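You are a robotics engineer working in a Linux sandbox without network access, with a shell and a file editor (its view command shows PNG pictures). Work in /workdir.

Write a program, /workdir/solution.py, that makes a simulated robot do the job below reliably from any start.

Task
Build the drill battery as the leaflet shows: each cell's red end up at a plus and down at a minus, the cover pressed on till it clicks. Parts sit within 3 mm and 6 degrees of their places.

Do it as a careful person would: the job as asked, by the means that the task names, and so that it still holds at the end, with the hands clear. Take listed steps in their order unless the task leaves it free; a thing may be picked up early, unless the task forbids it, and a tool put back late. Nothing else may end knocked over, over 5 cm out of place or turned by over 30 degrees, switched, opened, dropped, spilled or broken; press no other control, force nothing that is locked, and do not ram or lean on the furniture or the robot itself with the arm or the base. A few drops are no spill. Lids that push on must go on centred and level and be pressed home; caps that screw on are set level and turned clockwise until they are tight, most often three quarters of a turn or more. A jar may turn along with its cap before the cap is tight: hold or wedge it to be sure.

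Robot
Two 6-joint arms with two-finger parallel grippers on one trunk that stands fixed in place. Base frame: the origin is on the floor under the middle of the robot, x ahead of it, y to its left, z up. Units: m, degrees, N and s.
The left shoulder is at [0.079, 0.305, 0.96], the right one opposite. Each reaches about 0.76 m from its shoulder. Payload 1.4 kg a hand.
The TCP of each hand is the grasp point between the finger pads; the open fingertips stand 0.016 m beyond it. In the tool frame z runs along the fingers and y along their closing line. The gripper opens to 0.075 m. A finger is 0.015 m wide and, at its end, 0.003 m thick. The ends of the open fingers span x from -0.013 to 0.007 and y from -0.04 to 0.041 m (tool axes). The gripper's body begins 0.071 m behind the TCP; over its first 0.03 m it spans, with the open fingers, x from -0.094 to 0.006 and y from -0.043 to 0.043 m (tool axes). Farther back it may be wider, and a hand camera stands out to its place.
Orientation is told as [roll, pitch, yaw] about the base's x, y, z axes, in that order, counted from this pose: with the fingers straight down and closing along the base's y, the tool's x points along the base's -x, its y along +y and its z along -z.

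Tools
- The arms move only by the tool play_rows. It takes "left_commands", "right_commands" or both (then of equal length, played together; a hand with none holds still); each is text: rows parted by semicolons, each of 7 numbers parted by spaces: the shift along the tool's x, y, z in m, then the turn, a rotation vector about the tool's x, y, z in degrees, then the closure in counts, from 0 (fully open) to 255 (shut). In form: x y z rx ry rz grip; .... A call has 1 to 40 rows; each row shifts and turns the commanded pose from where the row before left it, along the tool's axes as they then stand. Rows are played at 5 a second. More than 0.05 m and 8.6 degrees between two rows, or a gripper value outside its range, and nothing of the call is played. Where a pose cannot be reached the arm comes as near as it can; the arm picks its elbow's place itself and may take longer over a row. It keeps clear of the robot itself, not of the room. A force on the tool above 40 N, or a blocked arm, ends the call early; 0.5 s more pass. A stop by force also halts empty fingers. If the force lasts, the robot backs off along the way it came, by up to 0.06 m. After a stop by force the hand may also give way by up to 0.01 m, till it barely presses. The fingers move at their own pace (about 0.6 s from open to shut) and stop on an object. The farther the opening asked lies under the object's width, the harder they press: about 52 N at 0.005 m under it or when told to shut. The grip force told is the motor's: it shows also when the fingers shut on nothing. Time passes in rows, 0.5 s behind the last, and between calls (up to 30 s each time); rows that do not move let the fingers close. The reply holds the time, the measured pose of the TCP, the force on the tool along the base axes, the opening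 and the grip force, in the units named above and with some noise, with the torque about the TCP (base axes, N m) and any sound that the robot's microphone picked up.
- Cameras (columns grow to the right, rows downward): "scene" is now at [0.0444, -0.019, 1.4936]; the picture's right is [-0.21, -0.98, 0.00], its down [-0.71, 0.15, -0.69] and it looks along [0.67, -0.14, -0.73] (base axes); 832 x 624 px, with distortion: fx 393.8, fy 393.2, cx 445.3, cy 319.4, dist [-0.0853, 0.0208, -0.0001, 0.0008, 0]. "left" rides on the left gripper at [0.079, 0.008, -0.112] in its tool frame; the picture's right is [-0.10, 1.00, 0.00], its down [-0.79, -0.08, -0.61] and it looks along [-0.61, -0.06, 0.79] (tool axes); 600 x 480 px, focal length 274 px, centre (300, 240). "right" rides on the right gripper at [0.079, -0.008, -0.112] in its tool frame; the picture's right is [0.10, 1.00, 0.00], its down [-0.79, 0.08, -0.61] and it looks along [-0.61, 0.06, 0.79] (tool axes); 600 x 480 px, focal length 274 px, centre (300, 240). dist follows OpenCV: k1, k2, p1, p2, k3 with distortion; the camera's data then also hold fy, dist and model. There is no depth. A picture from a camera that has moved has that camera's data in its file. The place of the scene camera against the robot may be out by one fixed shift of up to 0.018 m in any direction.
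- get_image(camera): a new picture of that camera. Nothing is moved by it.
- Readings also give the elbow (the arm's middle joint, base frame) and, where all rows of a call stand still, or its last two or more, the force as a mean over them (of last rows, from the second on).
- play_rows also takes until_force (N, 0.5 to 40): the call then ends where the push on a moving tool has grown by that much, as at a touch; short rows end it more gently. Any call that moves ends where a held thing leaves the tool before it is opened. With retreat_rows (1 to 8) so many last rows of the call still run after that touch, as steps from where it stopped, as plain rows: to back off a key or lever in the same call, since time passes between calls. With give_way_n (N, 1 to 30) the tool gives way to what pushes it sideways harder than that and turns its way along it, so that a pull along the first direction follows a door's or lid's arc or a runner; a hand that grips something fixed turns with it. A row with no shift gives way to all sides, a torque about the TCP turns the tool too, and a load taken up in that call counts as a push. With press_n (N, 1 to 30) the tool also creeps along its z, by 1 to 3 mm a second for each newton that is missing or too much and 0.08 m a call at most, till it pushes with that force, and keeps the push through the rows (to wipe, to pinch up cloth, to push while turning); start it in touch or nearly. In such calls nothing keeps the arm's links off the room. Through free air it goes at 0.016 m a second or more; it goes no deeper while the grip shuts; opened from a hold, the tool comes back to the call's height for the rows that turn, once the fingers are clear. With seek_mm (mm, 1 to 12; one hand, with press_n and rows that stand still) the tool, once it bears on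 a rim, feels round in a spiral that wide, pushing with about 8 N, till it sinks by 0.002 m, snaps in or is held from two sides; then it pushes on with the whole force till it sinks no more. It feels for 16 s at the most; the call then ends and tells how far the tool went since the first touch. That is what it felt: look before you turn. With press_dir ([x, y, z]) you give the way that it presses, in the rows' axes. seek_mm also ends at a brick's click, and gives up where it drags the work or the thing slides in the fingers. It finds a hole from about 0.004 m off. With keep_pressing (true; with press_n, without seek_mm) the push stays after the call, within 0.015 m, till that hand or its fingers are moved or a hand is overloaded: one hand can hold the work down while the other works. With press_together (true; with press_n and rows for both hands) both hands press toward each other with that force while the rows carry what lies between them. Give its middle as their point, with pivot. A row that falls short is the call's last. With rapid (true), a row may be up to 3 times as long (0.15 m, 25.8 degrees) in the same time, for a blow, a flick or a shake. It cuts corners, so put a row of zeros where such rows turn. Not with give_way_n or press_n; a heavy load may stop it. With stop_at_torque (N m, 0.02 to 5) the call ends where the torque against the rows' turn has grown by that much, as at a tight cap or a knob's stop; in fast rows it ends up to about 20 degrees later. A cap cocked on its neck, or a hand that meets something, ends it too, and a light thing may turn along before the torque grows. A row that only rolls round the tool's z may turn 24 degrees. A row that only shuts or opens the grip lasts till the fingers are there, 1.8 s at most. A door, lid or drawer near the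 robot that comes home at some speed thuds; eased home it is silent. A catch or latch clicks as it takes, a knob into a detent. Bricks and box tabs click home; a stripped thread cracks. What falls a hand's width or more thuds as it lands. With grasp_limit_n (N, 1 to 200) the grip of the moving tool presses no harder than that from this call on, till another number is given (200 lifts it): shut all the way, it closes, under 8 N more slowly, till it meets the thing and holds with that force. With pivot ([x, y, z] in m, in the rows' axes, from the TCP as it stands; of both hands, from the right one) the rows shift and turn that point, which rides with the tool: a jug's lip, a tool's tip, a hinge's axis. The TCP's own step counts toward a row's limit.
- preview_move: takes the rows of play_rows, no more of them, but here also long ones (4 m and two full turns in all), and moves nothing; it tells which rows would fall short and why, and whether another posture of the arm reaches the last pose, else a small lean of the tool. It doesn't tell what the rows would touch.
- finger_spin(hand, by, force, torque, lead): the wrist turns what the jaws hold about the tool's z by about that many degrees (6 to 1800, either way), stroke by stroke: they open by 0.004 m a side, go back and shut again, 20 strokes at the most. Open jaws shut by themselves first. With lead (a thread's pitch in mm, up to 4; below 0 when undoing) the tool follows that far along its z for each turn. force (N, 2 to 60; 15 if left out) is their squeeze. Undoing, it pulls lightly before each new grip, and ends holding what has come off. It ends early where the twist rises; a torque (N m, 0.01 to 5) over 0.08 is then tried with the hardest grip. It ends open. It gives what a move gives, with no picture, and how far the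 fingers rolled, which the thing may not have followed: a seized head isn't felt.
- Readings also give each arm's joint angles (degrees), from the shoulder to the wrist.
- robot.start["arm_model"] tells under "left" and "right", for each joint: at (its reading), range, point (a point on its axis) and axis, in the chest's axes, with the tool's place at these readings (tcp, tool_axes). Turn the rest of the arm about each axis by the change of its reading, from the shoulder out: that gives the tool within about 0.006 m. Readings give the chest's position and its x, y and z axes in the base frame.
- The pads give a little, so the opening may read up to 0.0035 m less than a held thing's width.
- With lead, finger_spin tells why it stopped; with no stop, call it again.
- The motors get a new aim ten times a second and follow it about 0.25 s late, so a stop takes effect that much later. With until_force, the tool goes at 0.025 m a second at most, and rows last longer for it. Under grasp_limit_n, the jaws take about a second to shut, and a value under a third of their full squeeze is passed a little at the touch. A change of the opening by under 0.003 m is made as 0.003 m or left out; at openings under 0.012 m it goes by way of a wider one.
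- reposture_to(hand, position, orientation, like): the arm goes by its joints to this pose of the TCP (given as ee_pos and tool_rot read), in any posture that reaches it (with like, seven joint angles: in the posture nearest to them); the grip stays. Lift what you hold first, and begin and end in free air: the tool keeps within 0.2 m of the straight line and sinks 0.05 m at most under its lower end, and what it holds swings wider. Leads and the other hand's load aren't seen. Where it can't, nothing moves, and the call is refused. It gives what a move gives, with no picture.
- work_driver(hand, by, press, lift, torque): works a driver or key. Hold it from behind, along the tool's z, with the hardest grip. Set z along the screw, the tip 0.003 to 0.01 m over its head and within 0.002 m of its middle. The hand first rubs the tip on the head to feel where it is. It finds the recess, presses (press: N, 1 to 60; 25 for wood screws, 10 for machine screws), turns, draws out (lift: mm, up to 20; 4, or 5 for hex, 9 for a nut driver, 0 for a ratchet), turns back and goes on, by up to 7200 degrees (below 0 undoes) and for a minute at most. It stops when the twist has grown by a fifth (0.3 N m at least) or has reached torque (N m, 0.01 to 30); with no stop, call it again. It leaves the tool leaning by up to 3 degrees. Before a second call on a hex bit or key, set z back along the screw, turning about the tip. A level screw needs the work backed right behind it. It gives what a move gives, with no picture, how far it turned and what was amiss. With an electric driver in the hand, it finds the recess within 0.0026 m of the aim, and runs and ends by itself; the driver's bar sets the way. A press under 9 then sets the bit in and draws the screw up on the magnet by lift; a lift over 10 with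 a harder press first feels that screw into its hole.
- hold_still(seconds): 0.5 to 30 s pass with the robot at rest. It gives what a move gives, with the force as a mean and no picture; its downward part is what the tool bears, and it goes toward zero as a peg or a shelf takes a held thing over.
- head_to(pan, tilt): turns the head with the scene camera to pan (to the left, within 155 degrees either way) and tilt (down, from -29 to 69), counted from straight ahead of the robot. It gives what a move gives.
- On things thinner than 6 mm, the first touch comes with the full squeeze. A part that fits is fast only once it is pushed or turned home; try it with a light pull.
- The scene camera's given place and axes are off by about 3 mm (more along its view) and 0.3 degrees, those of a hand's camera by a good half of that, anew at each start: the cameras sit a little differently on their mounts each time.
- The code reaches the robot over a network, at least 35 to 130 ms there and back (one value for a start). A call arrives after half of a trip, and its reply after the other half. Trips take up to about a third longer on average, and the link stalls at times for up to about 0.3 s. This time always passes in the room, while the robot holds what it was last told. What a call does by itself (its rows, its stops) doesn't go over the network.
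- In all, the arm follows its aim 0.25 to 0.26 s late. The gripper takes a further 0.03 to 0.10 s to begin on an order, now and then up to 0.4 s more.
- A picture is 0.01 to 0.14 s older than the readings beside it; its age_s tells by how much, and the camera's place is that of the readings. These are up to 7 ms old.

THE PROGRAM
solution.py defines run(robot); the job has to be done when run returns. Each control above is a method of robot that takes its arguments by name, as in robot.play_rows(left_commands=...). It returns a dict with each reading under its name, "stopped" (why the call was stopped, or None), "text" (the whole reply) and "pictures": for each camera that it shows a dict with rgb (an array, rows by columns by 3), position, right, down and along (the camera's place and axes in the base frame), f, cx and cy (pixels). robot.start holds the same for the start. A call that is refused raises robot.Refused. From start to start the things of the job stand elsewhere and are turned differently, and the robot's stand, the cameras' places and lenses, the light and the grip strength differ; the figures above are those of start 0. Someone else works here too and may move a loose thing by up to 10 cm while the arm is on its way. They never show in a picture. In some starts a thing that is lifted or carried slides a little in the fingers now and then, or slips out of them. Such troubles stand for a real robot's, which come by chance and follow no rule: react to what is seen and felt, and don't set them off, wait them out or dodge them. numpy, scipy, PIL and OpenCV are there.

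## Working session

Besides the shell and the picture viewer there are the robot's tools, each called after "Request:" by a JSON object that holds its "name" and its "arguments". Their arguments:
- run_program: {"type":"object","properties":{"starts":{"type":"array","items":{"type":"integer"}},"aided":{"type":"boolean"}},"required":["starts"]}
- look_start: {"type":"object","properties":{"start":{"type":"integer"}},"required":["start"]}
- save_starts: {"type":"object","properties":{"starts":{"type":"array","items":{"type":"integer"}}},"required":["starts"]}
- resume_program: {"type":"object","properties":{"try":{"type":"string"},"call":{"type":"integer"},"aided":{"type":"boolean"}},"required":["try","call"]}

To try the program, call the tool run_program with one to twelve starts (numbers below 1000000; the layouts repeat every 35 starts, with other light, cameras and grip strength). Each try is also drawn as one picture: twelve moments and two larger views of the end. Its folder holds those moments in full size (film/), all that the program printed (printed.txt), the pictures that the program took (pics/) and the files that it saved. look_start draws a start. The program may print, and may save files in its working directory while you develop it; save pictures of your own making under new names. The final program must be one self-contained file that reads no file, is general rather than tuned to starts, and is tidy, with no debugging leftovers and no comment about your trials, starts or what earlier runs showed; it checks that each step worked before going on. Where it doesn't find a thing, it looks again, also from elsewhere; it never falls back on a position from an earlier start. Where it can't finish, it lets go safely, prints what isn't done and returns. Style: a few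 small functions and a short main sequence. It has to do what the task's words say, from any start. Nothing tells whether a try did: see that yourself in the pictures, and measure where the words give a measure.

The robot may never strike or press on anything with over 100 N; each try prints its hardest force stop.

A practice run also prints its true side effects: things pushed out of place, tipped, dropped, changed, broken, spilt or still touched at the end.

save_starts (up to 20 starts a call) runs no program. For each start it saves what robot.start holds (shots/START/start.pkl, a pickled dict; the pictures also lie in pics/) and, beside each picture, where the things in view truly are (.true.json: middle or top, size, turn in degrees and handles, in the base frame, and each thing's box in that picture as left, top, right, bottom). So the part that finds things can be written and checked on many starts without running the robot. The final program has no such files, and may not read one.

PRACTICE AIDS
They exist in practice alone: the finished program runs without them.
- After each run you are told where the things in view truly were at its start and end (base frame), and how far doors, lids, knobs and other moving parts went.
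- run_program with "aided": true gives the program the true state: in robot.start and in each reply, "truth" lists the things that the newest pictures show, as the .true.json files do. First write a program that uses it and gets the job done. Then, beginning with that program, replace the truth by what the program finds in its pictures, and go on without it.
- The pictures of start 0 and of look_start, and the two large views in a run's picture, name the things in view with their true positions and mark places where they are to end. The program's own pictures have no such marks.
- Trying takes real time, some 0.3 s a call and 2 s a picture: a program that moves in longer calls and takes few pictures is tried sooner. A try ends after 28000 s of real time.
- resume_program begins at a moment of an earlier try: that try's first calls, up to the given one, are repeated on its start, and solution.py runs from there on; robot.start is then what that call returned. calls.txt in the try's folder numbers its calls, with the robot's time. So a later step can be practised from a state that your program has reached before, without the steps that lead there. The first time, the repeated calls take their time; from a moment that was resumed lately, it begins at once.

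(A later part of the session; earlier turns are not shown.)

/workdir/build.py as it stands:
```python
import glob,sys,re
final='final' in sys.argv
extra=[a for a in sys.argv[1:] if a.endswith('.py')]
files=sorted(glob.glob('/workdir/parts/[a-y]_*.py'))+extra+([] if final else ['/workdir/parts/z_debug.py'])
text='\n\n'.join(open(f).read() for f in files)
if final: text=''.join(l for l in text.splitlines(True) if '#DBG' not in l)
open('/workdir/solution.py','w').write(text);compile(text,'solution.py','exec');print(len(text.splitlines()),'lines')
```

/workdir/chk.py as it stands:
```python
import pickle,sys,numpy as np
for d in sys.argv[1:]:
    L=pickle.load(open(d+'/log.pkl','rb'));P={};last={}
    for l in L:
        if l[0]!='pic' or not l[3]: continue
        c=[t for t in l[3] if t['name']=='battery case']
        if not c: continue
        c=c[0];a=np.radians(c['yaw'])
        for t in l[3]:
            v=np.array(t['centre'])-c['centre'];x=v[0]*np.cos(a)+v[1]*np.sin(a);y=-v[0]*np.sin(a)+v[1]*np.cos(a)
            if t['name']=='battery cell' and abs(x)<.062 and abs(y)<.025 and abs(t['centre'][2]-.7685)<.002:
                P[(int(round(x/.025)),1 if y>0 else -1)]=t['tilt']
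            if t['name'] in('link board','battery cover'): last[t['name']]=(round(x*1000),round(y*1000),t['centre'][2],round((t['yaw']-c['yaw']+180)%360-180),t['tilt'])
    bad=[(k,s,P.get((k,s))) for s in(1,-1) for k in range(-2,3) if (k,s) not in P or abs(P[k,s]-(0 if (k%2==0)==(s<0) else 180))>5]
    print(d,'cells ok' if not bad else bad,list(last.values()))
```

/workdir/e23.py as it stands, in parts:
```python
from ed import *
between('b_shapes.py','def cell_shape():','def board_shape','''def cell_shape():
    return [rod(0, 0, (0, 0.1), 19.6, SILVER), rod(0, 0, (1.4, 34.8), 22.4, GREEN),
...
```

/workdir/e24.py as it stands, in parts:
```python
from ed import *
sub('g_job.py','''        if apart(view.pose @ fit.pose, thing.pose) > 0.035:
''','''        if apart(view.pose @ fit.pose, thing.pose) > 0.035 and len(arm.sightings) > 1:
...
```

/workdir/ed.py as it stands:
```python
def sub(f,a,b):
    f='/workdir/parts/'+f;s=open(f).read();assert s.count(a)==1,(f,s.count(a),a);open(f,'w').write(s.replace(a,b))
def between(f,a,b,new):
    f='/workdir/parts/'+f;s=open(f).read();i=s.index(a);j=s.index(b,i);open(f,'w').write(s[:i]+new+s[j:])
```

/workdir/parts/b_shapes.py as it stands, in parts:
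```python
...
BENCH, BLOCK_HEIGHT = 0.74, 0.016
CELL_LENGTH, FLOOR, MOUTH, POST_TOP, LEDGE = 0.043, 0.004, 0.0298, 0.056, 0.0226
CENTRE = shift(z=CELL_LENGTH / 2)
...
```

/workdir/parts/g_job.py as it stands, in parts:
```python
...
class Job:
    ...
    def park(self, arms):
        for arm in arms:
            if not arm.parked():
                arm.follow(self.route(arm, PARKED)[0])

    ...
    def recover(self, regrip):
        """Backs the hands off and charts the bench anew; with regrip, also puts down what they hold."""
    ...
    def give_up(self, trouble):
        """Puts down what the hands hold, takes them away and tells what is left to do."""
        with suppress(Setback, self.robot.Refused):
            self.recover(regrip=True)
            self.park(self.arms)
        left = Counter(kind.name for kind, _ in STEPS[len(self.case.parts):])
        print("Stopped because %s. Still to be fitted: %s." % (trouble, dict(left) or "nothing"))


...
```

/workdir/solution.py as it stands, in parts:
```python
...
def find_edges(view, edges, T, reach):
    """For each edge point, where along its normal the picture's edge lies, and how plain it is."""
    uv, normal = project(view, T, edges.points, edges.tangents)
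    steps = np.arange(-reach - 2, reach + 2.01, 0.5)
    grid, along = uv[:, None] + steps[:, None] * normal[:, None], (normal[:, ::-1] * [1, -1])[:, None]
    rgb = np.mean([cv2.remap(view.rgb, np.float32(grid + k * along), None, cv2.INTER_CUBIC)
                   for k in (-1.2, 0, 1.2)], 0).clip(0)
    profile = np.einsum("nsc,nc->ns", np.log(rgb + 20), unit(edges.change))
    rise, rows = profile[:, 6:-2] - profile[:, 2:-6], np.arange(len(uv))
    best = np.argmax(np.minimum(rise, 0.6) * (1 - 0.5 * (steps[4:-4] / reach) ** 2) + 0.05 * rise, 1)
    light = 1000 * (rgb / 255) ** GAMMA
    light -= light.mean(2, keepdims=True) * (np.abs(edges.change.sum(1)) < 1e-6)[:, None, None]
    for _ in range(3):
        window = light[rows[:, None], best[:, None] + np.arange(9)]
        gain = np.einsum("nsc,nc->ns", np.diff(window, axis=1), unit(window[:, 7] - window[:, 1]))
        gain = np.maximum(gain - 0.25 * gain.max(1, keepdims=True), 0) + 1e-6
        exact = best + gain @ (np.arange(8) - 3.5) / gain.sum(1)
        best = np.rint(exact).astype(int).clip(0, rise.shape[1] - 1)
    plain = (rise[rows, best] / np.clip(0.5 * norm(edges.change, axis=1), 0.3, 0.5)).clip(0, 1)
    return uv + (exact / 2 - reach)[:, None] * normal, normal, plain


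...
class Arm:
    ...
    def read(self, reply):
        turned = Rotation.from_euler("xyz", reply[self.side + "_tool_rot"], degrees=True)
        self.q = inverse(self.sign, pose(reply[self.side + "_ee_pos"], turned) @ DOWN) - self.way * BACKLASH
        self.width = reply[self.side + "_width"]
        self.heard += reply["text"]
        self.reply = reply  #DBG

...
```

```bash
cd /workdir; python chk.py runs/030_*; for d in runs/030_*; do echo == $d; grep -E "BLOCKED|felt|STUCK|SETBACK|admit|push" $d/notes.txt | sed -e 's/ \+/ /g' | awk '/BLOCKED/{printf "\n%s e%s %s %s %s", $1,$4,$6,$7,$8; next} /felt/{sub(/.*felt/,""); printf " felt%s",$0; next} /STUCK/{next} {sub(/^[^]]*] /,""); printf " | %s", substr($0,1,70)}'; echo; done
```

```text
runs/030_start105 cells ok [(-1, 0, 0.815, 0, 0), (0, 0, 0.796, 0, 0)]
runs/030_start106 cells ok [(0, 0, 0.815, 0, 0), (0, 0, 0.796, 0, 0)]
runs/030_start107 cells ok [(-1, 1, 0.815, 1, 0), (0, 0, 0.796, 0, 0)]
runs/030_start109 cells ok [(-2, -1, 0.815, 0, 2), (-1, 0, 0.796, 0, 2)]
== runs/030_start105

[38 e0.0258 [ 0.6 -3.3 felt [ 1.5 -6.2 26.5 -3.6 -0.3 2. ] | SETBACK the cell with its red end down does not go in
[60 e0.0258 [-2.2 3.7 25.6 felt [ 0.6 6.2 25.9 3.6 -1.8 3. ] | SETBACK the cell with its red end down does not go in
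[99 e0.0258 [-4.3 2.3 25.5 felt [-5.3 4.8 25.9 2.6 3.3 0.1] | SETBACK the cell with its red end down does not go in
[151 e0.0258 [ 2. -0.8 felt [ 5. -1.4 26. -0.6 -3.3 0.3] | SETBACK the cell with its red end up does not go in
[174 e0.0258 [-1.2 3.3 25. felt [ 0.5 3.2 0.4 1.8 -0.6 -1.1]
[205 e0.0258 [ 0.2 -0.4 felt [-0.9 -1.4 6.2 -1.3 0.2 1.8]
[230 e0.0258 [ 1.7 -2.1 felt [ 7.4 -0. 26.2 2.3 -5.1 0.6] | SETBACK the cell with its red end up does not go in
[254 e0.0258 [-4.8 0. 24. felt [-3.4 -1.4 -0.1 -0.4 -1.4 -1.9]
[274 e0.043 [-2.7 -2.9 42.8 felt [ 5.4 -4.6 27.4 -0.2 -1.7 0.3]
[313 e0.0258 [ 1.6 2.4 felt [ 8.1 3.5 26.1 3. -8.4 -0.7] | SETBACK the cell with its red end up does not go in
[336 e0.0258 [ 7.5 0.2 | SETBACK the cell with its red end up does not go in
[368 e0.0258 [ 0.1 -2. felt [ 0.7 -0.1 8.5 0.5 -0.9 0.4]
[431 e0.0258 [ 0.7 -0.9 felt [ 6.6 -0.4 11.3 1.1 -1.6 -1.5]
[460 e0.0258 [ 3.8 -0.4 felt [15.9 4.8 26.2 2.4 -5. 0.4] | SETBACK the cell with its red end down does not go in
[508 e0.0258 [-3.5 2. 23.2 felt [ 7.8 3.2 9.1 3.8 -12.6 -4.2]
[537 e0.009 [ 0.3 -1.8 felt [ 0.5 -11.9 12. -8.5 1.9 1. ] | SETBACK the link board does not go in | push 16 [-0.6 -1.5 1.2 1.2 0.1 -0.3] [-4.7, -1.5, -0.3] [0.0, -0.28, -
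== runs/030_start106

[58 e0.0258 [-0.2 -3. 25. felt [-0.2 -4.7 26.2 -1.4 0.5 3.6] | SETBACK the cell with its red end down does not go in
[80 e0.0258 [-2.7 3.8 24.5 felt [-3.2 2.4 19.9 -0.5 -1.9 1.4] | SETBACK the cell with its red end down does not go in
[117 e0.0258 [-3.1 1.2 24.2 felt [ 0.8 -0.1 8.8 -0. 0.8 2.4]
[275 e0.0258 [-4.6 0.5 25.3 felt [-1.5 3.8 25.9 3.2 -3. -4.2] | SETBACK the cell with its red end down does not go in
[295 e0.0258 [ 2.6 1.4 felt [ 6.5 1.1 25.8 2.8 -4.1 -1.1] | SETBACK the cell with its red end down does not go in
[338 e0.0258 [-1.2 3.4 23.7 felt [-0.5 1.6 3.5 0.6 0.4 -2.3]
[363 e0.0258 [ 1.6 0.8 felt [ 5.5 4.6 25.2 4.2 -4.4 -4.4] | SETBACK the cell with its red end up does not go in
[382 e0.0258 [-0.8 -2. 24.1 felt [ 4. -0.6 25.4 2.3 -4.8 -0.7] | SETBACK the cell with its red end up does not go in
[448 e0.0258 [ 3.6 0.4 felt [ 9.4 1.7 29.5 1.8 -8.2 1.6] | SETBACK the cell with its red end down does not go in
[482 e0.0258 [ 3.4 -0.8 felt [ 8.7 -1.4 30. 1.5 -7.3 -1.5] | SETBACK the cell with its red end down does not go in
[543 e0.0258 [-3. 1.9 23.6 felt [-1.4 0.2 1.9 -0. 0.3 -2.8]
[567 e0.009 [-0. -1.8 8.8 felt [ 1. -3. 4.9 -1.3 -2.3 -1. ] | SETBACK the link board does not go in
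[619 e0.008 [ 0.7 0.8 felt [ 1. -0.2 -0.5 -0.1 0.2 0.5] | push 16 [ 2.2 0.4 -0. -0.2 0.1 0.8] [1.4, 1.6, 0.5] [0.04, -0.03, -0.0
== runs/030_start107

[89 e0.0258 [-2.6 3.8 24.3 felt [-1.9 1.6 25.7 -1.6 -0.7 2.4] | SETBACK the cell with its red end up does not go in
[111 e0.0258 [-2.9 2.4 25.5 felt [-1.9 0.1 0.5 0.3 1. 2.7]
[189 e0.0258 [-1.5 2.9 25. felt [ 4.3 4.7 25.6 3.6 -4.4 0.1] | SETBACK the cell with its red end down does not go in
[212 e0.0258 [ 1.4 -1.9 felt [ 1.2 -1.2 -0.1 -0.8 -1.4 -3.9]
[241 e0.0258 [ 6.7 -2.3 | SETBACK the cell with its red end up does not go in
[314 e0.0258 [-2.6 1.4 25.9 felt [ 3. -1.2 6.7 0. -1.4 2.9]
[377 e0.0258 [-0.1 -1.5 26. felt [ 5.4 -2.2 26.6 0.9 -5.7 1.5] | SETBACK the cell with its red end up does not go in
[402 e0.0258 [ 1.4 -1.5 felt [ 5.8 -2.1 25.4 -0.8 -2.9 -0.8] | SETBACK the cell with its red end up does not go in
[437 e0.0258 [ 0.8 0.4 felt [ 4.9 0.3 25.7 1.7 -3.8 -1. ] | SETBACK the cell with its red end up does not go in
[457 e0.0258 [ 0.8 -0.4 felt [ 5.5 0.3 25.1 1.2 -4.6 2.7] | SETBACK the cell with its red end up does not go in
[509 e0.0258 [-4.4 0.4 24.7 felt [ 1.5 0.8 3.4 0.8 -0.1 -2.6] | push 16 [ 0.3 -0.7 0.2 1.1 0. -0.3] [-5.6, -1.8, -1.2] [0.12, -0.25, -
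== runs/030_start109
 | SETBACK the fingers missed the cell with its red end up
[156 e0.0258 [ 0.6 -0.1 felt [ 2.9 1.6 -1.2 1.6 -3. -1.2]
[187 e0.0258 [-2.6 3.4 23.7 felt [ 1.7 6. 24.7 5.6 -2.5 -2.2] | SETBACK the cell with its red end up does not go in
[212 e0.0258 [ 1.4 -1.7 felt [-0.2 -1.9 -0.8 -1.1 1. 5.7]
[295 e0.0258 [ 1.2 1.7 felt [ 1.1 0.6 3.8 1.6 -1.2 -0.9] | SETBACK the cell with its red end up does not sit in its place
[386 e0.0394 [ 0.2 0.1 felt [ 1.9 5. 41.1 3.3 -1.1 0.7] | SETBACK the cover does not go in
[405 e0.0394 [-0.2 -2.2 40. felt [ 1.9 -1.4 4. 4.6 -1.7 0.3] | push 16 [ 0.4 -0.1 4.3 4.6 -1.7 0.4] [-2.0, -1.1, 0.0] [-0.11, 0.03, 0 | push 24 [-0. 2.1 3.7 4.8 -1.6 0.4] [5.0, 1.3, 0.0] [-0.13, 0.03, -0.03 | push 31 [-0. 4.4 1.1 5.3 -1.4 0.3] [-0.6, 0.0, 0.1] [-0.06, 0.13, 0.03
```

```bash
cd /workdir && python build.py final && python - <<'EOF'
import ast,re,collections
s=open('solution.py').read();t=ast.parse(s)
used=collections.Counter(n.id for n in ast.walk(t) if isinstance(n,ast.Name) and isinstance(n.ctx,ast.Load))
attrs=collections.Counter(n.attr for n in ast.walk(t) if isinstance(n,ast.Attribute) and isinstance(n.ctx,ast.Load))
stored={n.id for n in ast.walk(t) if isinstance(n,ast.Name) and isinstance(n.ctx,ast.Store)}
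defs={n.name for n in ast.walk(t) if isinstance(n,(ast.FunctionDef,ast.ClassDef))}
imps={a.asname or a.name for n in ast.walk(t) if isinstance(n,(ast.Import,ast.ImportFrom)) for a in n.names}
args={a.arg for n in ast.walk(t) if isinstance(n,ast.arguments) for a in n.args+([n.vararg] if n.vararg else [])+([n.kwarg] if n.kwarg else [])}
import builtins
print('unused',[n for n in stored|defs|imps|args if not used[n] and not attrs[n]])
print('undefined',[n for n in used if n not in stored|defs|imps|args and not hasattr(builtins,n) and n!='setback'])
print('attr unused',{n.attr for n in ast.walk(t) if isinstance(n,ast.Attribute) and isinstance(n.ctx,ast.Store) and not attrs[n.attr]})
print(max(map(len,s.split('\n'))), re.findall(r'.*(?:DBG|note\(|trace\(|keep\(|truth|open\(|pickle).*',s))
print(sorted([(n.end_lineno-n.lineno+1,n.name) for n in ast.walk(t) if isinstance(n,ast.FunctionDef)])[-10:])
EOF
sed -n 45,95p parts/c_vision.py; grep -n "#" solution.py | grep -v "# ---"
```

```text
1464 lines
unused ['MOUTH', '__init__', 'run', 'POST_TOP', '_']
undefined []
attr unused set()
119 []
[(19, 'take'), (20, 'choose'), (20, 'find_edges'), (20, 'plan_relay'), (20, 'plan_transfers'), (21, 'find_cell'), (23, 'match'), (24, 'lower'), (24, 'sight'), (25, 'place_case')]
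        """The point at height z that shows at a pixel."""
        ray = self.pose[:3, :3] @ self.rays(np.asarray(uv, float))
        return self.pose[:3, 3] + ray * (z - self.pose[2, 3]) / min(ray[2], -0.01)


def lookup(image, uv):
    u, v = np.moveaxis(np.rint(uv).astype(int), -1, 0)
    return image[v.clip(0, image.shape[0] - 1), u.clip(0, image.shape[1] - 1)]


def cast(solids, rays):
    """Distance to, and shaded colour of, the first solid on each ray from the origin."""
    depth, colour = np.full(len(rays), np.inf), np.tile(np.array(WOOD, float), (len(rays), 1))
    for solid in solids:
        eye, way = inv(solid.frame)[:3, 3], rays @ solid.frame[:3, :3] + 1e-12
        a, b = (-solid.half - eye) / way, (solid.half - eye) / way
        near, far = np.minimum(a, b), np.maximum(a, b)
        if solid.round:
            flat = (way[:, :2] ** 2).sum(1)
            middle = -way[:, :2] @ eye[:2] / flat
            square = middle ** 2 - (eye[:2] @ eye[:2] - solid.half[0] ** 2) / flat
            chord = np.sqrt(np.abs(square)) * np.sign(square)
            near[:, :2], far[:, :2] = (middle - chord)[:, None], (middle + chord)[:, None]
        t = near.max(1)
        hit = (t < far.min(1)) & (t > 0) & (t < depth)
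        depth[hit] = t[hit]
        colour[hit] = np.outer(np.where((near[hit, 2] == t[hit]) | solid.round, 1, 0.6), solid.colour)
    return depth, colour


def outline(solid, eye, gap):
    """Points along a solid's edges as seen from eye, and the edges' directions there."""
    def line(a, b):
        count = int(norm(b - a) / gap + 0.37)
        return a + np.outer((np.arange(count) + 0.5) / max(count, 1), b - a), np.tile(unit(b - a), (count, 1))

    half, thick = solid.half, solid.half[2] > 2e-4
    if solid.round:
        angles = np.linspace(0, 2 * np.pi, int(2 * np.pi * half[0] / gap) + 2, endpoint=False)
        ring = np.c_[np.cos(angles), np.sin(angles), 0 * angles]
        parts = [(half * (ring + [0, 0, end]), np.cross([0, 0, 1], ring)) for end in ((1, -1) if thick else (0,))]
        x, y, _ = carry(inv(solid.frame), [eye])[0]
        for a in np.arctan2(y, x) + np.array([1, -1]) * np.arccos(half[0] / max(np.hypot(x, y), half[0])):
            parts.append(line(half * [np.cos(a), np.sin(a), -1], half * [np.cos(a), np.sin(a), 1]))
    else:
        ends = [(np.roll([-1, u, v], k), np.roll([1, u, v], k)) for k, u, v in product(range(3), (1, -1), (1, -1))]
        parts = [line(half * a, half * b) for a, b in ends if thick or a[2] > 0]
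    points, tangents = (np.vstack(column) for column in zip(*parts))
    return carry(solid.frame, points), tangents @ solid.frame[:3, :3].T


826:HIDING = ((5 - TILTS).clip(0) / 12) ** 2  # at such tilts a wide part hides the case from the hand's camera
978:# How a part goes in: from where the case is looked at (away from the camera, above the seat), the edges to be passed
979:# (height above the seat, play), how much each of the six ways to miss counts, and how much nearer than it is it seems.
```

```bash
cd /workdir && python - <<'EOF'
from ed import *
sub('b_shapes.py','CELL_LENGTH, FLOOR, MOUTH, POST_TOP, LEDGE = 0.043, 0.004, 0.0298, 0.056, 0.0226','CELL_LENGTH, FLOOR, LEDGE = 0.043, 0.004, 0.0226')
sub('g_job.py','''        with suppress(Setback, self.robot.Refused):
            self.recover(regrip=True)
            self.park(self.arms)
''','''        for _ in range(3):
            with suppress(Setback, self.robot.Refused):
                self.recover(regrip=True)
                self.park(self.arms)
                break
''')
EOF
mkdir -p old/v25 && cp parts/*.py old/v25/ && python build.py final && python -c "import solution" && cp solution.py old/v25/solution_final.py && md5sum solution.py
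```

```text
1466 lines
681f6ebee677518b89b556c3c76c7b90  solution.py
```

Request:
{"name": "run_program", "arguments": {"starts": [20,21,22,23,24,25,26,27,28,29]}}

```text
start 20: the program ran to its end; ended at 788 s after 412 calls; force stops 0; side effects: none; picture: runs/031_start20/film.png
truly, at the start (base frame, m): battery case middle [0.3, 0.096, 0.77], turned 77.0 degrees; battery cell middle [0.304, 0.414, 0.761], turned -172.0 degrees; battery cell middle [0.386, 0.315, 0.765], turned 87.0 degrees; battery cell middle [0.383, 0.26, 0.765], turned 87.0 degrees; battery cell middle [0.53, 0.402, 0.761], turned -161.0 degrees; battery cell middle [0.446, 0.312, 0.765], turned 87.0 degrees; battery cell middle [0.37, -0.139, 0.765], turned 82.0 degrees; battery cell middle [0.363, -0.194, 0.765], turned 82.0 degrees; battery cell middle [0.355, -0.248, 0.765], turned 82.0 degrees; battery cell middle [0.43, -0.147, 0.765], turned 82.0 degrees; battery cell middle [0.538, -0.168, 0.761], turned 122.0 degrees; link board middle [0.294, 0.3, 0.765], turned -98.0 degrees; battery cover middle [0.263, -0.139, 0.77], turned -91.0 degrees; cell block middle [0.392, -0.198, 0.748], turned -98.0 degrees; cell block middle [0.416, 0.314, 0.748], turned -93.0 degrees; leaflet middle [0.617, 0.094, 0.873], turned -92.0 degrees
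truly, at the end (base frame, m): battery case middle [0.369, 0.084, 0.771], turned -75.0 degrees; link board middle [0.369, 0.084, 0.815], turned -74.0 degrees; battery cover middle [0.369, 0.084, 0.796], turned -74.0 degrees; punch box middle [0.18, -0.49, 0.748], turned -4.0 degrees; brown mailer left inner wall middle [0.198, -0.592, 0.741], turned to -0.0 degrees (shut 90.0, open 0.0); brown mailer left wall top middle [0.198, -0.624, 0.741], turned to -0.0 degrees (shut 90.0, open 0.0); brown mailer left outer wall middle [0.198, -0.657, 0.741], turned to -0.0 degrees (shut 90.0, open 0.0); brown mailer left back ear middle [0.274, -0.669, 0.741], turned to 0.0 degrees (shut 90.0, open 0.0); brown mailer left front ear middle [0.123, -0.669, 0.741], turned to -0.0 degrees (shut 90.0, open 0.0); brown mailer left lid wing middle [0.35, -0.677, 0.741], turned to 0.0 degrees (shut 90.0, open 0.0); cell block middle [0.416, 0.314, 0.748], turned -93.0 degrees; brown mailer middle [0.198, -0.765, 0.741], turned -90.0 degrees; brown mailer back wall middle [0.275, -0.765, 0.741], turned to -0.0 degrees (shut 90.0, open 0.0); cell block middle [0.392, -0.198, 0.748], turned -98.0 degrees; brown mailer front wall middle [0.122, -0.765, 0.741], turned to 0.0 degrees (shut 90.0, open 0.0); hand crank middle [0.44, 0.761, 0.79], turned 90.0 degrees
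truly, parts that move: brown mailer left inner wall turns from 90 (shut) to 0 (open) degrees: -0 at the start, -0 to -0 on the way, -0 at the end; brown mailer left wall top turns from 90 (shut) to 0 (open) degrees: -0 at the start, -0 to -0 on the way, -0 at the end; brown mailer left outer wall turns from 90 (shut) to 0 (open) degrees: -0 at the start, -0 to -0 on the way, -0 at the end; brown mailer left back ear turns from 90 (shut) to 0 (open) degrees: 0 at the start, 0 to 0 on the way, 0 at the end; brown mailer left front ear turns from 90 (shut) to 0 (open) degrees: -0 at the start, -0 to -0 on the way, -0 at the end; brown mailer left lid wing turns from 90 (shut) to 0 (open) degrees: 0 at the start, 0 to 0 on the way, 0 at the end; brown mailer back wall turns from 90 (shut) to 0 (open) degrees: -0 at the start, -0 to -0 on the way, -0 at the end; brown mailer front wall turns from 90 (shut) to 0 (open) degrees: 0 at the start, 0 to 0 on the way, 0 at the end

start 21: the program ran to its end; ended at 696 s after 389 calls; force stops 0; side effects: none; picture: runs/031_start21/film.png
truly, at the start (base frame, m): battery case middle [0.399, -0.149, 0.771], turned 42.0 degrees; battery cell middle [0.353, 0.209, 0.761], turned 79.0 degrees; battery cell middle [0.425, 0.13, 0.765], turned 90.0 degrees; battery cell middle [0.425, 0.075, 0.765], turned 90.0 degrees; battery cell middle [0.61, 0.136, 0.761], turned -145.0 degrees; battery cell middle [0.55, 0.053, 0.761], turned 106.0 degrees; battery cell middle [0.473, -0.326, 0.765], turned 86.0 degrees; battery cell middle [0.41, -0.258, 0.761], turned 81.0 degrees; battery cell middle [0.466, -0.436, 0.765], turned 86.0 degrees; battery cell middle [0.532, -0.33, 0.765], turned 86.0 degrees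; battery cell middle [0.529, -0.385, 0.765], turned 86.0 degrees; link board middle [0.32, 0.037, 0.765], turned 119.0 degrees; battery cover middle [0.33, -0.315, 0.77], turned -90.0 degrees; cell block middle [0.499, -0.383, 0.748], turned -94.0 degrees; hand crank middle [0.49, 0.561, 0.79], turned 90.0 degrees; cell block middle [0.455, 0.13, 0.748], turned -90.0 degrees
truly, at the end (base frame, m): battery case middle [0.443, -0.053, 0.771], turned 3.0 degrees; battery cell middle [0.392, -0.043, 0.768], turned 121.0 degrees; battery cell middle [0.417, -0.042, 0.768], turned 82.0 degrees; battery cell middle [0.442, -0.041, 0.768], turned 108.0 degrees; battery cell middle [0.492, -0.038, 0.768], turned 73.0 degrees; battery cell middle [0.467, -0.04, 0.768], turned 103.0 degrees; link board middle [0.443, -0.053, 0.815], turned 3.0 degrees; battery cover middle [0.443, -0.053, 0.796], turned 3.0 degrees; punch box middle [0.23, -0.69, 0.748], turned -4.0 degrees; small grindstone middle [0.39, 0.625, 0.748], turned -90.0 degrees; hand crank middle [0.49, 0.561, 0.79], turned 90.0 degrees; tool rest middle [0.49, 0.642, 0.786], turned -90.0 degrees; cell block middle [0.498, -0.382, 0.748], turned -93.0 degrees; brown mailer left inner wall middle [0.248, -0.792, 0.741], turned to -0.0 degrees (shut 90.0, open 0.0); spacer pillar middle [0.49, 0.695, 0.79], turned -90.0 degrees; peg block middle [0.49, 0.65, 0.758], turned -90.0 degrees
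truly, parts that move: brown mailer left inner wall turns from 90 (shut) to 0 (open) degrees: -0 at the start, -0 to -0 on the way, -0 at the end

start 22: the program ran to its end; ended at 915 s after 389 calls; force stops 0; side effects: none; picture: runs/031_start22/film.png
truly, at the start (base frame, m): battery case middle [0.427, -0.039, 0.771], turned -136.0 degrees; battery cell middle [0.495, 0.309, 0.761], turned -43.0 degrees; battery cell middle [0.425, 0.18, 0.765], turned 90.0 degrees; battery cell middle [0.425, 0.125, 0.765], turned 90.0 degrees; battery cell middle [0.677, 0.193, 0.761], turned -18.0 degrees; battery cell middle [0.558, 0.143, 0.761], turned -12.0 degrees; battery cell middle [0.392, -0.305, 0.765], turned 94.0 degrees; battery cell middle [0.396, -0.36, 0.765], turned 94.0 degrees; battery cell middle [0.4, -0.414, 0.765], turned 94.0 degrees; battery cell middle [0.452, -0.301, 0.765], turned 94.0 degrees; battery cell middle [0.528, -0.306, 0.761], turned 100.0 degrees; link board middle [0.344, 0.195, 0.765], turned -90.0 degrees; battery cover middle [0.308, -0.283, 0.77], turned -82.0 degrees; cell block middle [0.426, -0.358, 0.748], turned -86.0 degrees; cell block middle [0.455, 0.18, 0.748], turned -90.0 degrees; hand crank middle [0.49, 0.611, 0.79], turned 90.0 degrees
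truly, at the end (base frame, m): battery case middle [0.417, -0.037, 0.771], turned -75.0 degrees; battery cell middle [0.423, -0.009, 0.768], turned -117.0 degrees; battery cell middle [0.416, 0.015, 0.768], turned 72.0 degrees; battery cell middle [0.429, -0.033, 0.768], turned 45.0 degrees; battery cell middle [0.74, 0.216, 0.751], turned -52.0 degrees; battery cell middle [0.435, -0.058, 0.768], turned -73.0 degrees; battery cell middle [0.442, -0.082, 0.768], turned -158.0 degrees; battery cell middle [0.405, -0.041, 0.768], turned 155.0 degrees; battery cell middle [0.411, -0.064, 0.768], turned 153.0 degrees; battery cell middle [0.398, -0.017, 0.768], turned 139.0 degrees; battery cell middle [0.392, 0.008, 0.768], turned 146.0 degrees; link board middle [0.344, 0.195, 0.765], turned -90.0 degrees; battery cover middle [0.308, -0.283, 0.77], turned -82.0 degrees; punch box middle [0.23, -0.64, 0.748], turned -4.0 degrees; cell block middle [0.425, -0.358, 0.748], turned -86.0 degrees; small grindstone middle [0.39, 0.675, 0.748], turned -90.0 degrees
truly, parts that move: brown mailer left inner wall turns from 90 (shut) to 0 (open) degrees: -0 at the start, -0 to -0 on the way, -0 at the end
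Stopped because the left arm has no clear way. Still to be fitted: {'cell with its red end up': 1, 'link board': 1, 'cover': 1}.

start 23: the program ran to its end; ended at 786 s after 414 calls; force stops 0; side effects: none; picture: runs/031_start23/film.png
truly, at the start (base frame, m): battery case middle [0.387, -0.055, 0.771], turned 149.0 degrees; battery cell middle [0.398, 0.342, 0.761], turned 62.0 degrees; battery cell middle [0.425, 0.23, 0.765], turned 90.0 degrees; battery cell middle [0.425, 0.175, 0.765], turned 90.0 degrees; battery cell middle [0.631, 0.364, 0.761], turned 5.0 degrees; battery cell middle [0.54, 0.215, 0.761], turned 36.0 degrees; battery cell middle [0.418, -0.243, 0.765], turned 91.0 degrees; battery cell middle [0.419, -0.298, 0.765], turned 91.0 degrees; battery cell middle [0.42, -0.353, 0.765], turned 91.0 degrees; battery cell middle [0.477, -0.241, 0.765], turned 91.0 degrees; battery cell middle [0.555, -0.298, 0.761], turned 125.0 degrees; link board middle [0.329, 0.127, 0.765], turned -78.0 degrees; battery cover middle [0.325, -0.243, 0.77], turned -74.0 degrees; cell block middle [0.449, -0.297, 0.748], turned -89.0 degrees; cell block middle [0.455, 0.23, 0.748], turned -90.0 degrees; punch box middle [0.23, -0.59, 0.748], turned -4.0 degrees
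truly, at the end (base frame, m): battery case middle [0.429, -0.017, 0.771], turned -75.0 degrees; battery cell middle [0.429, -0.069, 0.768], turned 170.0 degrees; battery cell middle [0.416, -0.02, 0.768], turned 149.0 degrees; battery cell middle [0.423, -0.045, 0.768], turned 149.0 degrees; battery cell middle [0.41, 0.003, 0.768], turned 150.0 degrees; battery cell middle [0.403, 0.028, 0.768], turned -179.0 degrees; link board middle [0.428, -0.017, 0.815], turned -75.0 degrees; battery cover middle [0.429, -0.017, 0.796], turned -75.0 degrees; punch box middle [0.23, -0.59, 0.748], turned -4.0 degrees; brown mailer left inner wall middle [0.248, -0.692, 0.741], turned to -0.0 degrees (shut 90.0, open 0.0); brown mailer left wall top middle [0.248, -0.724, 0.741], turned to -0.0 degrees (shut 90.0, open 0.0); brown mailer left outer wall middle [0.248, -0.757, 0.741], turned to -0.0 degrees (shut 90.0, open 0.0); brown mailer left front ear middle [0.173, -0.77, 0.741], turned to -0.0 degrees (shut 90.0, open 0.0); hand crank middle [0.49, 0.661, 0.79], turned 90.0 degrees; small grindstone middle [0.39, 0.725, 0.748], turned -90.0 degrees; cell block middle [0.448, -0.297, 0.748], turned -89.0 degrees
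truly, parts that move: brown mailer left inner wall turns from 90 (shut) to 0 (open) degrees: -0 at the start, -0 to -0 on the way, -0 at the end; brown mailer left wall top turns from 90 (shut) to 0 (open) degrees: -0 at the start, -0 to -0 on the way, -0 at the end; brown mailer left front ear turns from 90 (shut) to 0 (open) degrees: -0 at the start, -0 to -0 on the way, -0 at the end; brown mailer left outer wall turns from 90 (shut) to 0 (open) degrees: -0 at the start, -0 to -0 on the way, -0 at the end

start 24: the program ran to its end; ended at 657 s after 379 calls; force stops 0; side effects: none; picture: runs/031_start24/film.png
truly, at the start (base frame, m): battery case middle [0.465, -0.019, 0.771], turned 119.0 degrees; battery cell middle [0.386, 0.361, 0.761], turned -120.0 degrees; battery cell middle [0.467, 0.221, 0.765], turned 85.0 degrees; battery cell middle [0.463, 0.166, 0.765], turned 85.0 degrees; battery cell middle [0.601, 0.291, 0.761], turned 5.0 degrees; battery cell middle [0.527, 0.216, 0.765], turned 85.0 degrees; battery cell middle [0.432, -0.239, 0.765], turned 116.0 degrees; battery cell middle [0.456, -0.289, 0.765], turned 116.0 degrees; battery cell middle [0.481, -0.338, 0.765], turned 116.0 degrees; battery cell middle [0.486, -0.213, 0.765], turned 116.0 degrees; battery cell middle [0.51, -0.262, 0.765], turned 116.0 degrees; link board middle [0.377, 0.235, 0.765], turned 81.0 degrees; battery cover middle [0.325, -0.172, 0.77], turned 99.0 degrees; cell block middle [0.483, -0.275, 0.748], turned -64.0 degrees; hand crank middle [0.49, 0.661, 0.79], turned 90.0 degrees; cell block middle [0.497, 0.218, 0.748], turned -95.0 degrees
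truly, at the end (base frame, m): battery case middle [0.418, 0.018, 0.771], turned 90.0 degrees; battery cell middle [0.406, 0.068, 0.768], turned 7.0 degrees; battery cell middle [0.406, -0.032, 0.768], turned -148.0 degrees; battery cell middle [0.405, -0.007, 0.768], turned -168.0 degrees; battery cell middle [0.406, 0.018, 0.768], turned -140.0 degrees; battery cell middle [0.406, 0.044, 0.768], turned -138.0 degrees; link board middle [0.418, 0.019, 0.815], turned 90.0 degrees; battery cover middle [0.418, 0.018, 0.796], turned 90.0 degrees; punch box middle [0.23, -0.59, 0.748], turned -4.0 degrees; brown mailer left inner wall middle [0.248, -0.692, 0.741], turned to -0.0 degrees (shut 90.0, open 0.0); brown mailer left wall top middle [0.248, -0.724, 0.741], turned to -0.0 degrees (shut 90.0, open 0.0); brown mailer left outer wall middle [0.248, -0.757, 0.741], turned to -0.0 degrees (shut 90.0, open 0.0); hand crank middle [0.49, 0.661, 0.79], turned 90.0 degrees; brown mailer left front ear middle [0.173, -0.77, 0.741], turned to -0.0 degrees (shut 90.0, open 0.0); small grindstone middle [0.39, 0.725, 0.748], turned -90.0 degrees; brown mailer left back ear middle [0.323, -0.77, 0.741], turned to 0.0 degrees (shut 90.0, open 0.0)
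truly, parts that move: brown mailer left inner wall turns from 90 (shut) to 0 (open) degrees: -0 at the start, -0 to -0 on the way, -0 at the end; brown mailer left wall top turns from 90 (shut) to 0 (open) degrees: -0 at the start, -0 to -0 on the way, -0 at the end; brown mailer left outer wall turns from 90 (shut) to 0 (open) degrees: -0 at the start, -0 to -0 on the way, -0 at the end; brown mailer left back ear turns from 90 (shut) to 0 (open) degrees: 0 at the start, 0 to 0 on the way, 0 at the end; brown mailer left front ear turns from 90 (shut) to 0 (open) degrees: -0 at the start, -0 to -0 on the way, -0 at the end

start 25: the program ran to its end; ended at 597 s after 361 calls; force stops 0; side effects: none; picture: runs/031_start25/film.png
truly, at the start (base frame, m): battery case middle [0.461, 0.016, 0.77], turned 38.0 degrees; battery cell middle [0.592, 0.396, 0.761], turned 179.0 degrees; battery cell middle [0.525, 0.28, 0.765], turned 90.0 degrees; battery cell middle [0.525, 0.225, 0.765], turned 90.0 degrees; battery cell middle [0.675, 0.31, 0.761], turned 7.0 degrees; battery cell middle [0.651, 0.216, 0.761], turned -134.0 degrees; battery cell middle [0.505, -0.191, 0.765], turned 97.0 degrees; battery cell middle [0.512, -0.245, 0.765], turned 97.0 degrees; battery cell middle [0.52, -0.3, 0.765], turned 97.0 degrees; battery cell middle [0.565, -0.183, 0.765], turned 97.0 degrees; battery cell middle [0.704, -0.213, 0.761], turned 20.0 degrees; link board middle [0.433, 0.264, 0.765], turned -89.0 degrees; battery cover middle [0.415, -0.155, 0.77], turned -87.0 degrees; punch box middle [0.33, -0.54, 0.748], turned -4.0 degrees; brown mailer left inner wall middle [0.348, -0.642, 0.741], turned to -0.0 degrees (shut 90.0,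 open 0.0); brown mailer left wall top middle [0.348, -0.674, 0.741], turned to -0.0 degrees (shut 90.0, open 0.0)
truly, at the end (base frame, m): battery case middle [0.514, 0.004, 0.771], turned -75.0 degrees; battery cell middle [0.502, 0.0, 0.768], turned -38.0 degrees; battery cell middle [0.489, 0.049, 0.768], turned 144.0 degrees; battery cell middle [0.495, 0.025, 0.768], turned 164.0 degrees; battery cell middle [0.508, -0.024, 0.768], turned 146.0 degrees; battery cell middle [0.515, -0.048, 0.768], turned -41.0 degrees; link board middle [0.514, 0.004, 0.815], turned -75.0 degrees; battery cover middle [0.514, 0.004, 0.796], turned -75.0 degrees; punch box middle [0.33, -0.54, 0.748], turned -4.0 degrees; brown mailer left inner wall middle [0.348, -0.642, 0.741], turned to -0.0 degrees (shut 90.0, open 0.0); brown mailer left wall top middle [0.348, -0.674, 0.741], turned to -0.0 degrees (shut 90.0, open 0.0); brown mailer left front ear middle [0.273, -0.719, 0.741], turned to -0.0 degrees (shut 90.0, open 0.0); brown mailer left outer wall middle [0.348, -0.707, 0.741], turned to -0.0 degrees (shut 90.0, open 0.0); brown mailer left back ear middle [0.424, -0.719, 0.741], turned to 0.0 degrees (shut 90.0, open 0.0); brown mailer front wall middle [0.272, -0.815, 0.741], turned to 0.0 degrees (shut 90.0, open 0.0); brown mailer middle [0.348, -0.815, 0.741], turned -90.0 degrees
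truly, parts that move: brown mailer left inner wall turns from 90 (shut) to 0 (open) degrees: -0 at the start, -0 to -0 on the way, -0 at the end; brown mailer left wall top turns from 90 (shut) to 0 (open) degrees: -0 at the start, -0 to -0 on the way, -0 at the end; brown mailer left front ear turns from 90 (shut) to 0 (open) degrees: -0 at the start, -0 to -0 on the way, -0 at the end; brown mailer left outer wall turns from 90 (shut) to 0 (open) degrees: -0 at the start, -0 to -0 on the way, -0 at the end; brown mailer left back ear turns from 90 (shut) to 0 (open) degrees: 0 at the start, 0 to 0 on the way, 0 at the end; brown mailer front wall turns from 90 (shut) to 0 (open) degrees: 0 at the start, 0 to 0 on the way, 0 at the end

start 26: the program ran to its end; ended at 622 s after 376 calls; force stops 0; side effects: none; picture: runs/031_start26/film.png
truly, at the start (base frame, m): battery case middle [0.5, 0.061, 0.771], turned 52.0 degrees; battery cell middle [0.365, 0.398, 0.761], turned 110.0 degrees; battery cell middle [0.406, 0.315, 0.765], turned 112.0 degrees; battery cell middle [0.426, 0.264, 0.765], turned 112.0 degrees; battery cell middle [0.668, 0.402, 0.761], turned -64.0 degrees; battery cell middle [0.522, -0.132, 0.765], turned 82.0 degrees; battery cell middle [0.514, -0.187, 0.765], turned 82.0 degrees; battery cell middle [0.507, -0.241, 0.765], turned 82.0 degrees; battery cell middle [0.581, -0.141, 0.765], turned 82.0 degrees; battery cell middle [0.574, -0.195, 0.765], turned 82.0 degrees; link board middle [0.37, 0.064, 0.765], turned 97.0 degrees; battery cover middle [0.386, -0.137, 0.77], turned -67.0 degrees; punch box middle [0.28, -0.49, 0.748], turned -4.0 degrees; brown mailer left inner wall middle [0.298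, -0.592, 0.741], turned to -0.0 degrees (shut 90.0, open 0.0); brown mailer left wall top middle [0.298, -0.624, 0.741], turned to -0.0 degrees (shut 90.0, open 0.0); brown mailer left outer wall middle [0.298, -0.657, 0.741], turned to -0.0 degrees (shut 90.0, open 0.0)
truly, at the end (base frame, m): battery case middle [0.489, 0.025, 0.771], turned 2.0 degrees; battery cell middle [0.463, 0.037, 0.768], turned 98.0 degrees; battery cell middle [0.538, 0.04, 0.768], turned 100.0 degrees; battery cell middle [0.488, 0.037, 0.768], turned 127.0 degrees; battery cell middle [0.513, 0.038, 0.768], turned 65.0 degrees; battery cell middle [0.438, 0.036, 0.768], turned 113.0 degrees; link board middle [0.489, 0.025, 0.815], turned 3.0 degrees; battery cover middle [0.489, 0.025, 0.796], turned 2.0 degrees; punch box middle [0.28, -0.49, 0.748], turned -4.0 degrees; brown mailer left inner wall middle [0.298, -0.592, 0.741], turned to -0.0 degrees (shut 90.0, open 0.0); brown mailer left wall top middle [0.298, -0.624, 0.741], turned to -0.0 degrees (shut 90.0, open 0.0); brown mailer left front ear middle [0.223, -0.67, 0.741], turned to -0.0 degrees (shut 90.0, open 0.0); brown mailer left outer wall middle [0.298, -0.657, 0.741], turned to -0.0 degrees (shut 90.0, open 0.0); brown mailer left back ear middle [0.373, -0.67, 0.741], turned to 0.0 degrees (shut 90.0, open 0.0); cell block middle [0.433, 0.326, 0.748], turned -68.0 degrees; brown mailer front wall middle [0.221, -0.765, 0.741], turned to 0.0 degrees (shut 90.0, open 0.0)
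truly, parts that move: brown mailer left inner wall turns from 90 (shut) to 0 (open) degrees: -0 at the start, -0 to -0 on the way, -0 at the end; brown mailer left wall top turns from 90 (shut) to 0 (open) degrees: -0 at the start, -0 to -0 on the way, -0 at the end; brown mailer left outer wall turns from 90 (shut) to 0 (open) degrees: -0 at the start, -0 to -0 on the way, -0 at the end; brown mailer left front ear turns from 90 (shut) to 0 (open) degrees: -0 at the start, -0 to -0 on the way, -0 at the end; brown mailer left back ear turns from 90 (shut) to 0 (open) degrees: 0 at the start, 0 to 0 on the way, 0 at the end; brown mailer front wall turns from 90 (shut) to 0 (open) degrees: 0 at the start, 0 to 0 on the way, 0 at the end

start 27: the program ran to its end; ended at 686 s after 398 calls; force stops 0; side effects: none; picture: runs/031_start27/film.png
truly, at the start (base frame, m): battery case middle [0.415, -0.093, 0.768], turned 67.0 degrees; battery cell middle [0.491, 0.271, 0.761], turned 57.0 degrees; battery cell middle [0.546, 0.207, 0.765], turned 90.0 degrees; battery cell middle [0.546, 0.152, 0.765], turned 90.0 degrees; battery cell middle [0.682, 0.308, 0.761], turned 82.0 degrees; battery cell middle [0.754, 0.145, 0.761], turned 173.0 degrees; battery cell middle [0.52, -0.244, 0.765], turned 91.0 degrees; battery cell middle [0.521, -0.299, 0.765], turned 91.0 degrees; battery cell middle [0.522, -0.354, 0.765], turned 91.0 degrees; battery cell middle [0.58, -0.243, 0.765], turned 91.0 degrees; battery cell middle [0.639, -0.349, 0.761], turned 109.0 degrees; link board middle [0.425, 0.246, 0.765], turned 97.0 degrees; battery cover middle [0.439, -0.316, 0.77], turned -87.0 degrees; cell block middle [0.551, -0.299, 0.748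], turned -89.0 degrees; small grindstone middle [0.49, 0.675, 0.748], turned -90.0 degrees; cell block middle [0.576, 0.207, 0.748], turned -90.0 degrees
truly, at the end (base frame, m): battery case middle [0.539, -0.033, 0.771], turned 1.0 degrees; battery cell middle [0.589, -0.02, 0.768], turned 91.0 degrees; battery cell middle [0.489, -0.022, 0.768], turned 121.0 degrees; battery cell middle [0.514, -0.021, 0.768], turned 95.0 degrees; battery cell middle [0.539, -0.021, 0.768], turned 107.0 degrees; battery cell middle [0.564, -0.02, 0.768], turned 122.0 degrees; link board middle [0.539, -0.033, 0.815], turned 1.0 degrees; battery cover middle [0.539, -0.033, 0.796], turned 1.0 degrees; punch box middle [0.33, -0.64, 0.748], turned -4.0 degrees; brown mailer left inner wall middle [0.348, -0.742, 0.741], turned to -0.0 degrees (shut 90.0, open 0.0); brown mailer left wall top middle [0.348, -0.774, 0.741], turned to -0.0 degrees (shut 90.0, open 0.0); small grindstone middle [0.49, 0.675, 0.748], turned -90.0 degrees; brown mailer left front ear middle [0.273, -0.82, 0.741], turned to -0.0 degrees (shut 90.0, open 0.0); brown mailer left outer wall middle [0.348, -0.807, 0.741], turned to -0.0 degrees (shut 90.0, open 0.0); cell block middle [0.55, -0.299, 0.748], turned -90.0 degrees; hand crank middle [0.59, 0.611, 0.79], turned 90.0 degrees
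truly, parts that move: brown mailer left inner wall turns from 90 (shut) to 0 (open) degrees: -0 at the start, -0 to -0 on the way, -0 at the end; brown mailer left wall top turns from 90 (shut) to 0 (open) degrees: -0 at the start, -0 to -0 on the way, -0 at the end; brown mailer left outer wall turns from 90 (shut) to 0 (open) degrees: -0 at the start, -0 to -0 on the way, -0 at the end; brown mailer left front ear turns from 90 (shut) to 0 (open) degrees: -0 at the start, -0 to -0 on the way, -0 at the end

start 28: the program ran to its end; ended at 623 s after 378 calls; force stops 0; side effects: none; picture: runs/031_start28/film.png
truly, at the start (base frame, m): battery case middle [0.566, -0.174, 0.771], turned -29.0 degrees; battery cell middle [0.46, 0.254, 0.761], turned 28.0 degrees; battery cell middle [0.53, 0.147, 0.765], turned 86.0 degrees; battery cell middle [0.526, 0.092, 0.765], turned 86.0 degrees; battery cell middle [0.575, 0.273, 0.761], turned 131.0 degrees; battery cell middle [0.683, 0.152, 0.761], turned -109.0 degrees; battery cell middle [0.527, -0.304, 0.765], turned 95.0 degrees; battery cell middle [0.532, -0.359, 0.765], turned 95.0 degrees; battery cell middle [0.586, -0.299, 0.765], turned 95.0 degrees; battery cell middle [0.661, -0.36, 0.761], turned -180.0 degrees; link board middle [0.447, 0.083, 0.765], turned -100.0 degrees; battery cover middle [0.424, -0.336, 0.77], turned -82.0 degrees; small grindstone middle [0.49, 0.625, 0.748], turned -90.0 degrees; hand crank middle [0.59, 0.561, 0.79], turned 90.0 degrees; cell block middle [0.561, -0.356, 0.748], turned -85.0 degrees; cell block middle [0.56, 0.145, 0.748], turned -94.0 degrees
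truly, at the end (base frame, m): battery case middle [0.516, -0.05, 0.771], turned -89.0 degrees; battery cell middle [0.503, -0.05, 0.768], turned -1.0 degrees; battery cell middle [0.504, -0.076, 0.768], turned 58.0 degrees; battery cell middle [0.505, -0.101, 0.768], turned -143.0 degrees; battery cell middle [0.504, -0.026, 0.768], turned 143.0 degrees; battery cell middle [0.503, -0.001, 0.768], turned -133.0 degrees; link board middle [0.516, -0.05, 0.815], turned -89.0 degrees; battery cover middle [0.516, -0.05, 0.796], turned -89.0 degrees; punch box middle [0.33, -0.69, 0.748], turned -4.0 degrees; small grindstone middle [0.49, 0.625, 0.748], turned -90.0 degrees; brown mailer left inner wall middle [0.348, -0.792, 0.741], turned to -0.0 degrees (shut 90.0, open 0.0); hand crank middle [0.59, 0.561, 0.79], turned 90.0 degrees; brown mailer left wall top middle [0.348, -0.824, 0.741], turned to -0.0 degrees (shut 90.0, open 0.0)
truly, parts that move: brown mailer left inner wall turns from 90 (shut) to 0 (open) degrees: -0 at the start, -0 to -0 on the way, -0 at the end; brown mailer left wall top turns from 90 (shut) to 0 (open) degrees: -0 at the start, -0 to -0 on the way, -0 at the end

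start 29: the program ran to its end; ended at 580 s after 347 calls; force stops 0; side effects: none; picture: runs/031_start29/film.png
truly, at the start (base frame, m): battery case middle [0.42, 0.12, 0.771], turned -63.0 degrees; battery cell middle [0.443, 0.465, 0.761], turned -157.0 degrees; battery cell middle [0.355, 0.324, 0.765], turned 86.0 degrees; battery cell middle [0.351, 0.269, 0.765], turned 86.0 degrees; battery cell middle [0.496, 0.422, 0.761], turned 24.0 degrees; battery cell middle [0.497, 0.35, 0.761], turned 23.0 degrees; battery cell middle [0.4, -0.102, 0.765], turned 91.0 degrees; battery cell middle [0.345, -0.207, 0.761], turned -74.0 degrees; battery cell middle [0.402, -0.212, 0.765], turned 91.0 degrees; battery cell middle [0.46, -0.101, 0.765], turned 91.0 degrees; battery cell middle [0.461, -0.156, 0.765], turned 91.0 degrees; link board middle [0.276, 0.223, 0.765], turned -88.0 degrees; battery cover middle [0.252, -0.03, 0.77], turned -80.0 degrees; cell block middle [0.385, 0.321, 0.748], turned -94.0 degrees; cell block middle [0.431, -0.156, 0.748], turned -89.0 degrees; leaflet middle [0.63, 0.133, 0.873], turned -88.0 degrees
truly, at the end (base frame, m): battery case middle [0.421, 0.121, 0.771], turned -64.0 degrees; link board middle [0.421, 0.121, 0.815], turned -64.0 degrees; battery cover middle [0.421, 0.121, 0.796], turned -63.0 degrees; punch box middle [0.18, -0.49, 0.748], turned -4.0 degrees; brown mailer left inner wall middle [0.198, -0.592, 0.741], turned to -0.0 degrees (shut 90.0, open 0.0); brown mailer left wall top middle [0.198, -0.624, 0.741], turned to -0.0 degrees (shut 90.0, open 0.0); brown mailer left outer wall middle [0.198, -0.657, 0.741], turned to -0.0 degrees (shut 90.0, open 0.0);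 brown mailer left back ear middle [0.274, -0.669, 0.741], turned to 0.0 degrees (shut 90.0, open 0.0); brown mailer left front ear middle [0.123, -0.669, 0.741], turned to -0.0 degrees (shut 90.0, open 0.0); cell block middle [0.386, 0.321, 0.748], turned -94.0 degrees; brown mailer left lid wing middle [0.35, -0.677, 0.741], turned to 0.0 degrees (shut 90.0, open 0.0); brown mailer middle [0.198, -0.765, 0.741], turned -90.0 degrees; brown mailer back wall middle [0.275, -0.765, 0.741], turned to -0.0 degrees (shut 90.0, open 0.0); brown mailer front wall middle [0.122, -0.765, 0.741], turned to 0.0 degrees (shut 90.0, open 0.0); brown mailer lid middle [0.351, -0.765, 0.741], turned to -0.0 degrees (shut 90.0, open 0.0); brown mailer tuck flap middle [0.422, -0.765, 0.741], turned to -0.0 degrees (shut 90.0, open 0.0)
truly, parts that move: brown mailer left inner wall turns from 90 (shut) to 0 (open) degrees: -0 at the start, -0 to -0 on the way, -0 at the end; brown mailer left wall top turns from 90 (shut) to 0 (open) degrees: -0 at the start, -0 to -0 on the way, -0 at the end; brown mailer left outer wall turns from 90 (shut) to 0 (open) degrees: -0 at the start, -0 to -0 on the way, -0 at the end; brown mailer left back ear turns from 90 (shut) to 0 (open) degrees: 0 at the start, 0 to 0 on the way, 0 at the end; brown mailer left front ear turns from 90 (shut) to 0 (open) degrees: -0 at the start, -0 to -0 on the way, -0 at the end; brown mailer left lid wing turns from 90 (shut) to 0 (open) degrees: 0 at the start, 0 to 0 on the way, 0 at the end; brown mailer back wall turns from 90 (shut) to 0 (open) degrees: -0 at the start, -0 to -0 on the way, -0 at the end; brown mailer front wall turns from 90 (shut) to 0 (open) degrees: 0 at the start, 0 to 0 on the way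, 0 at the end
```

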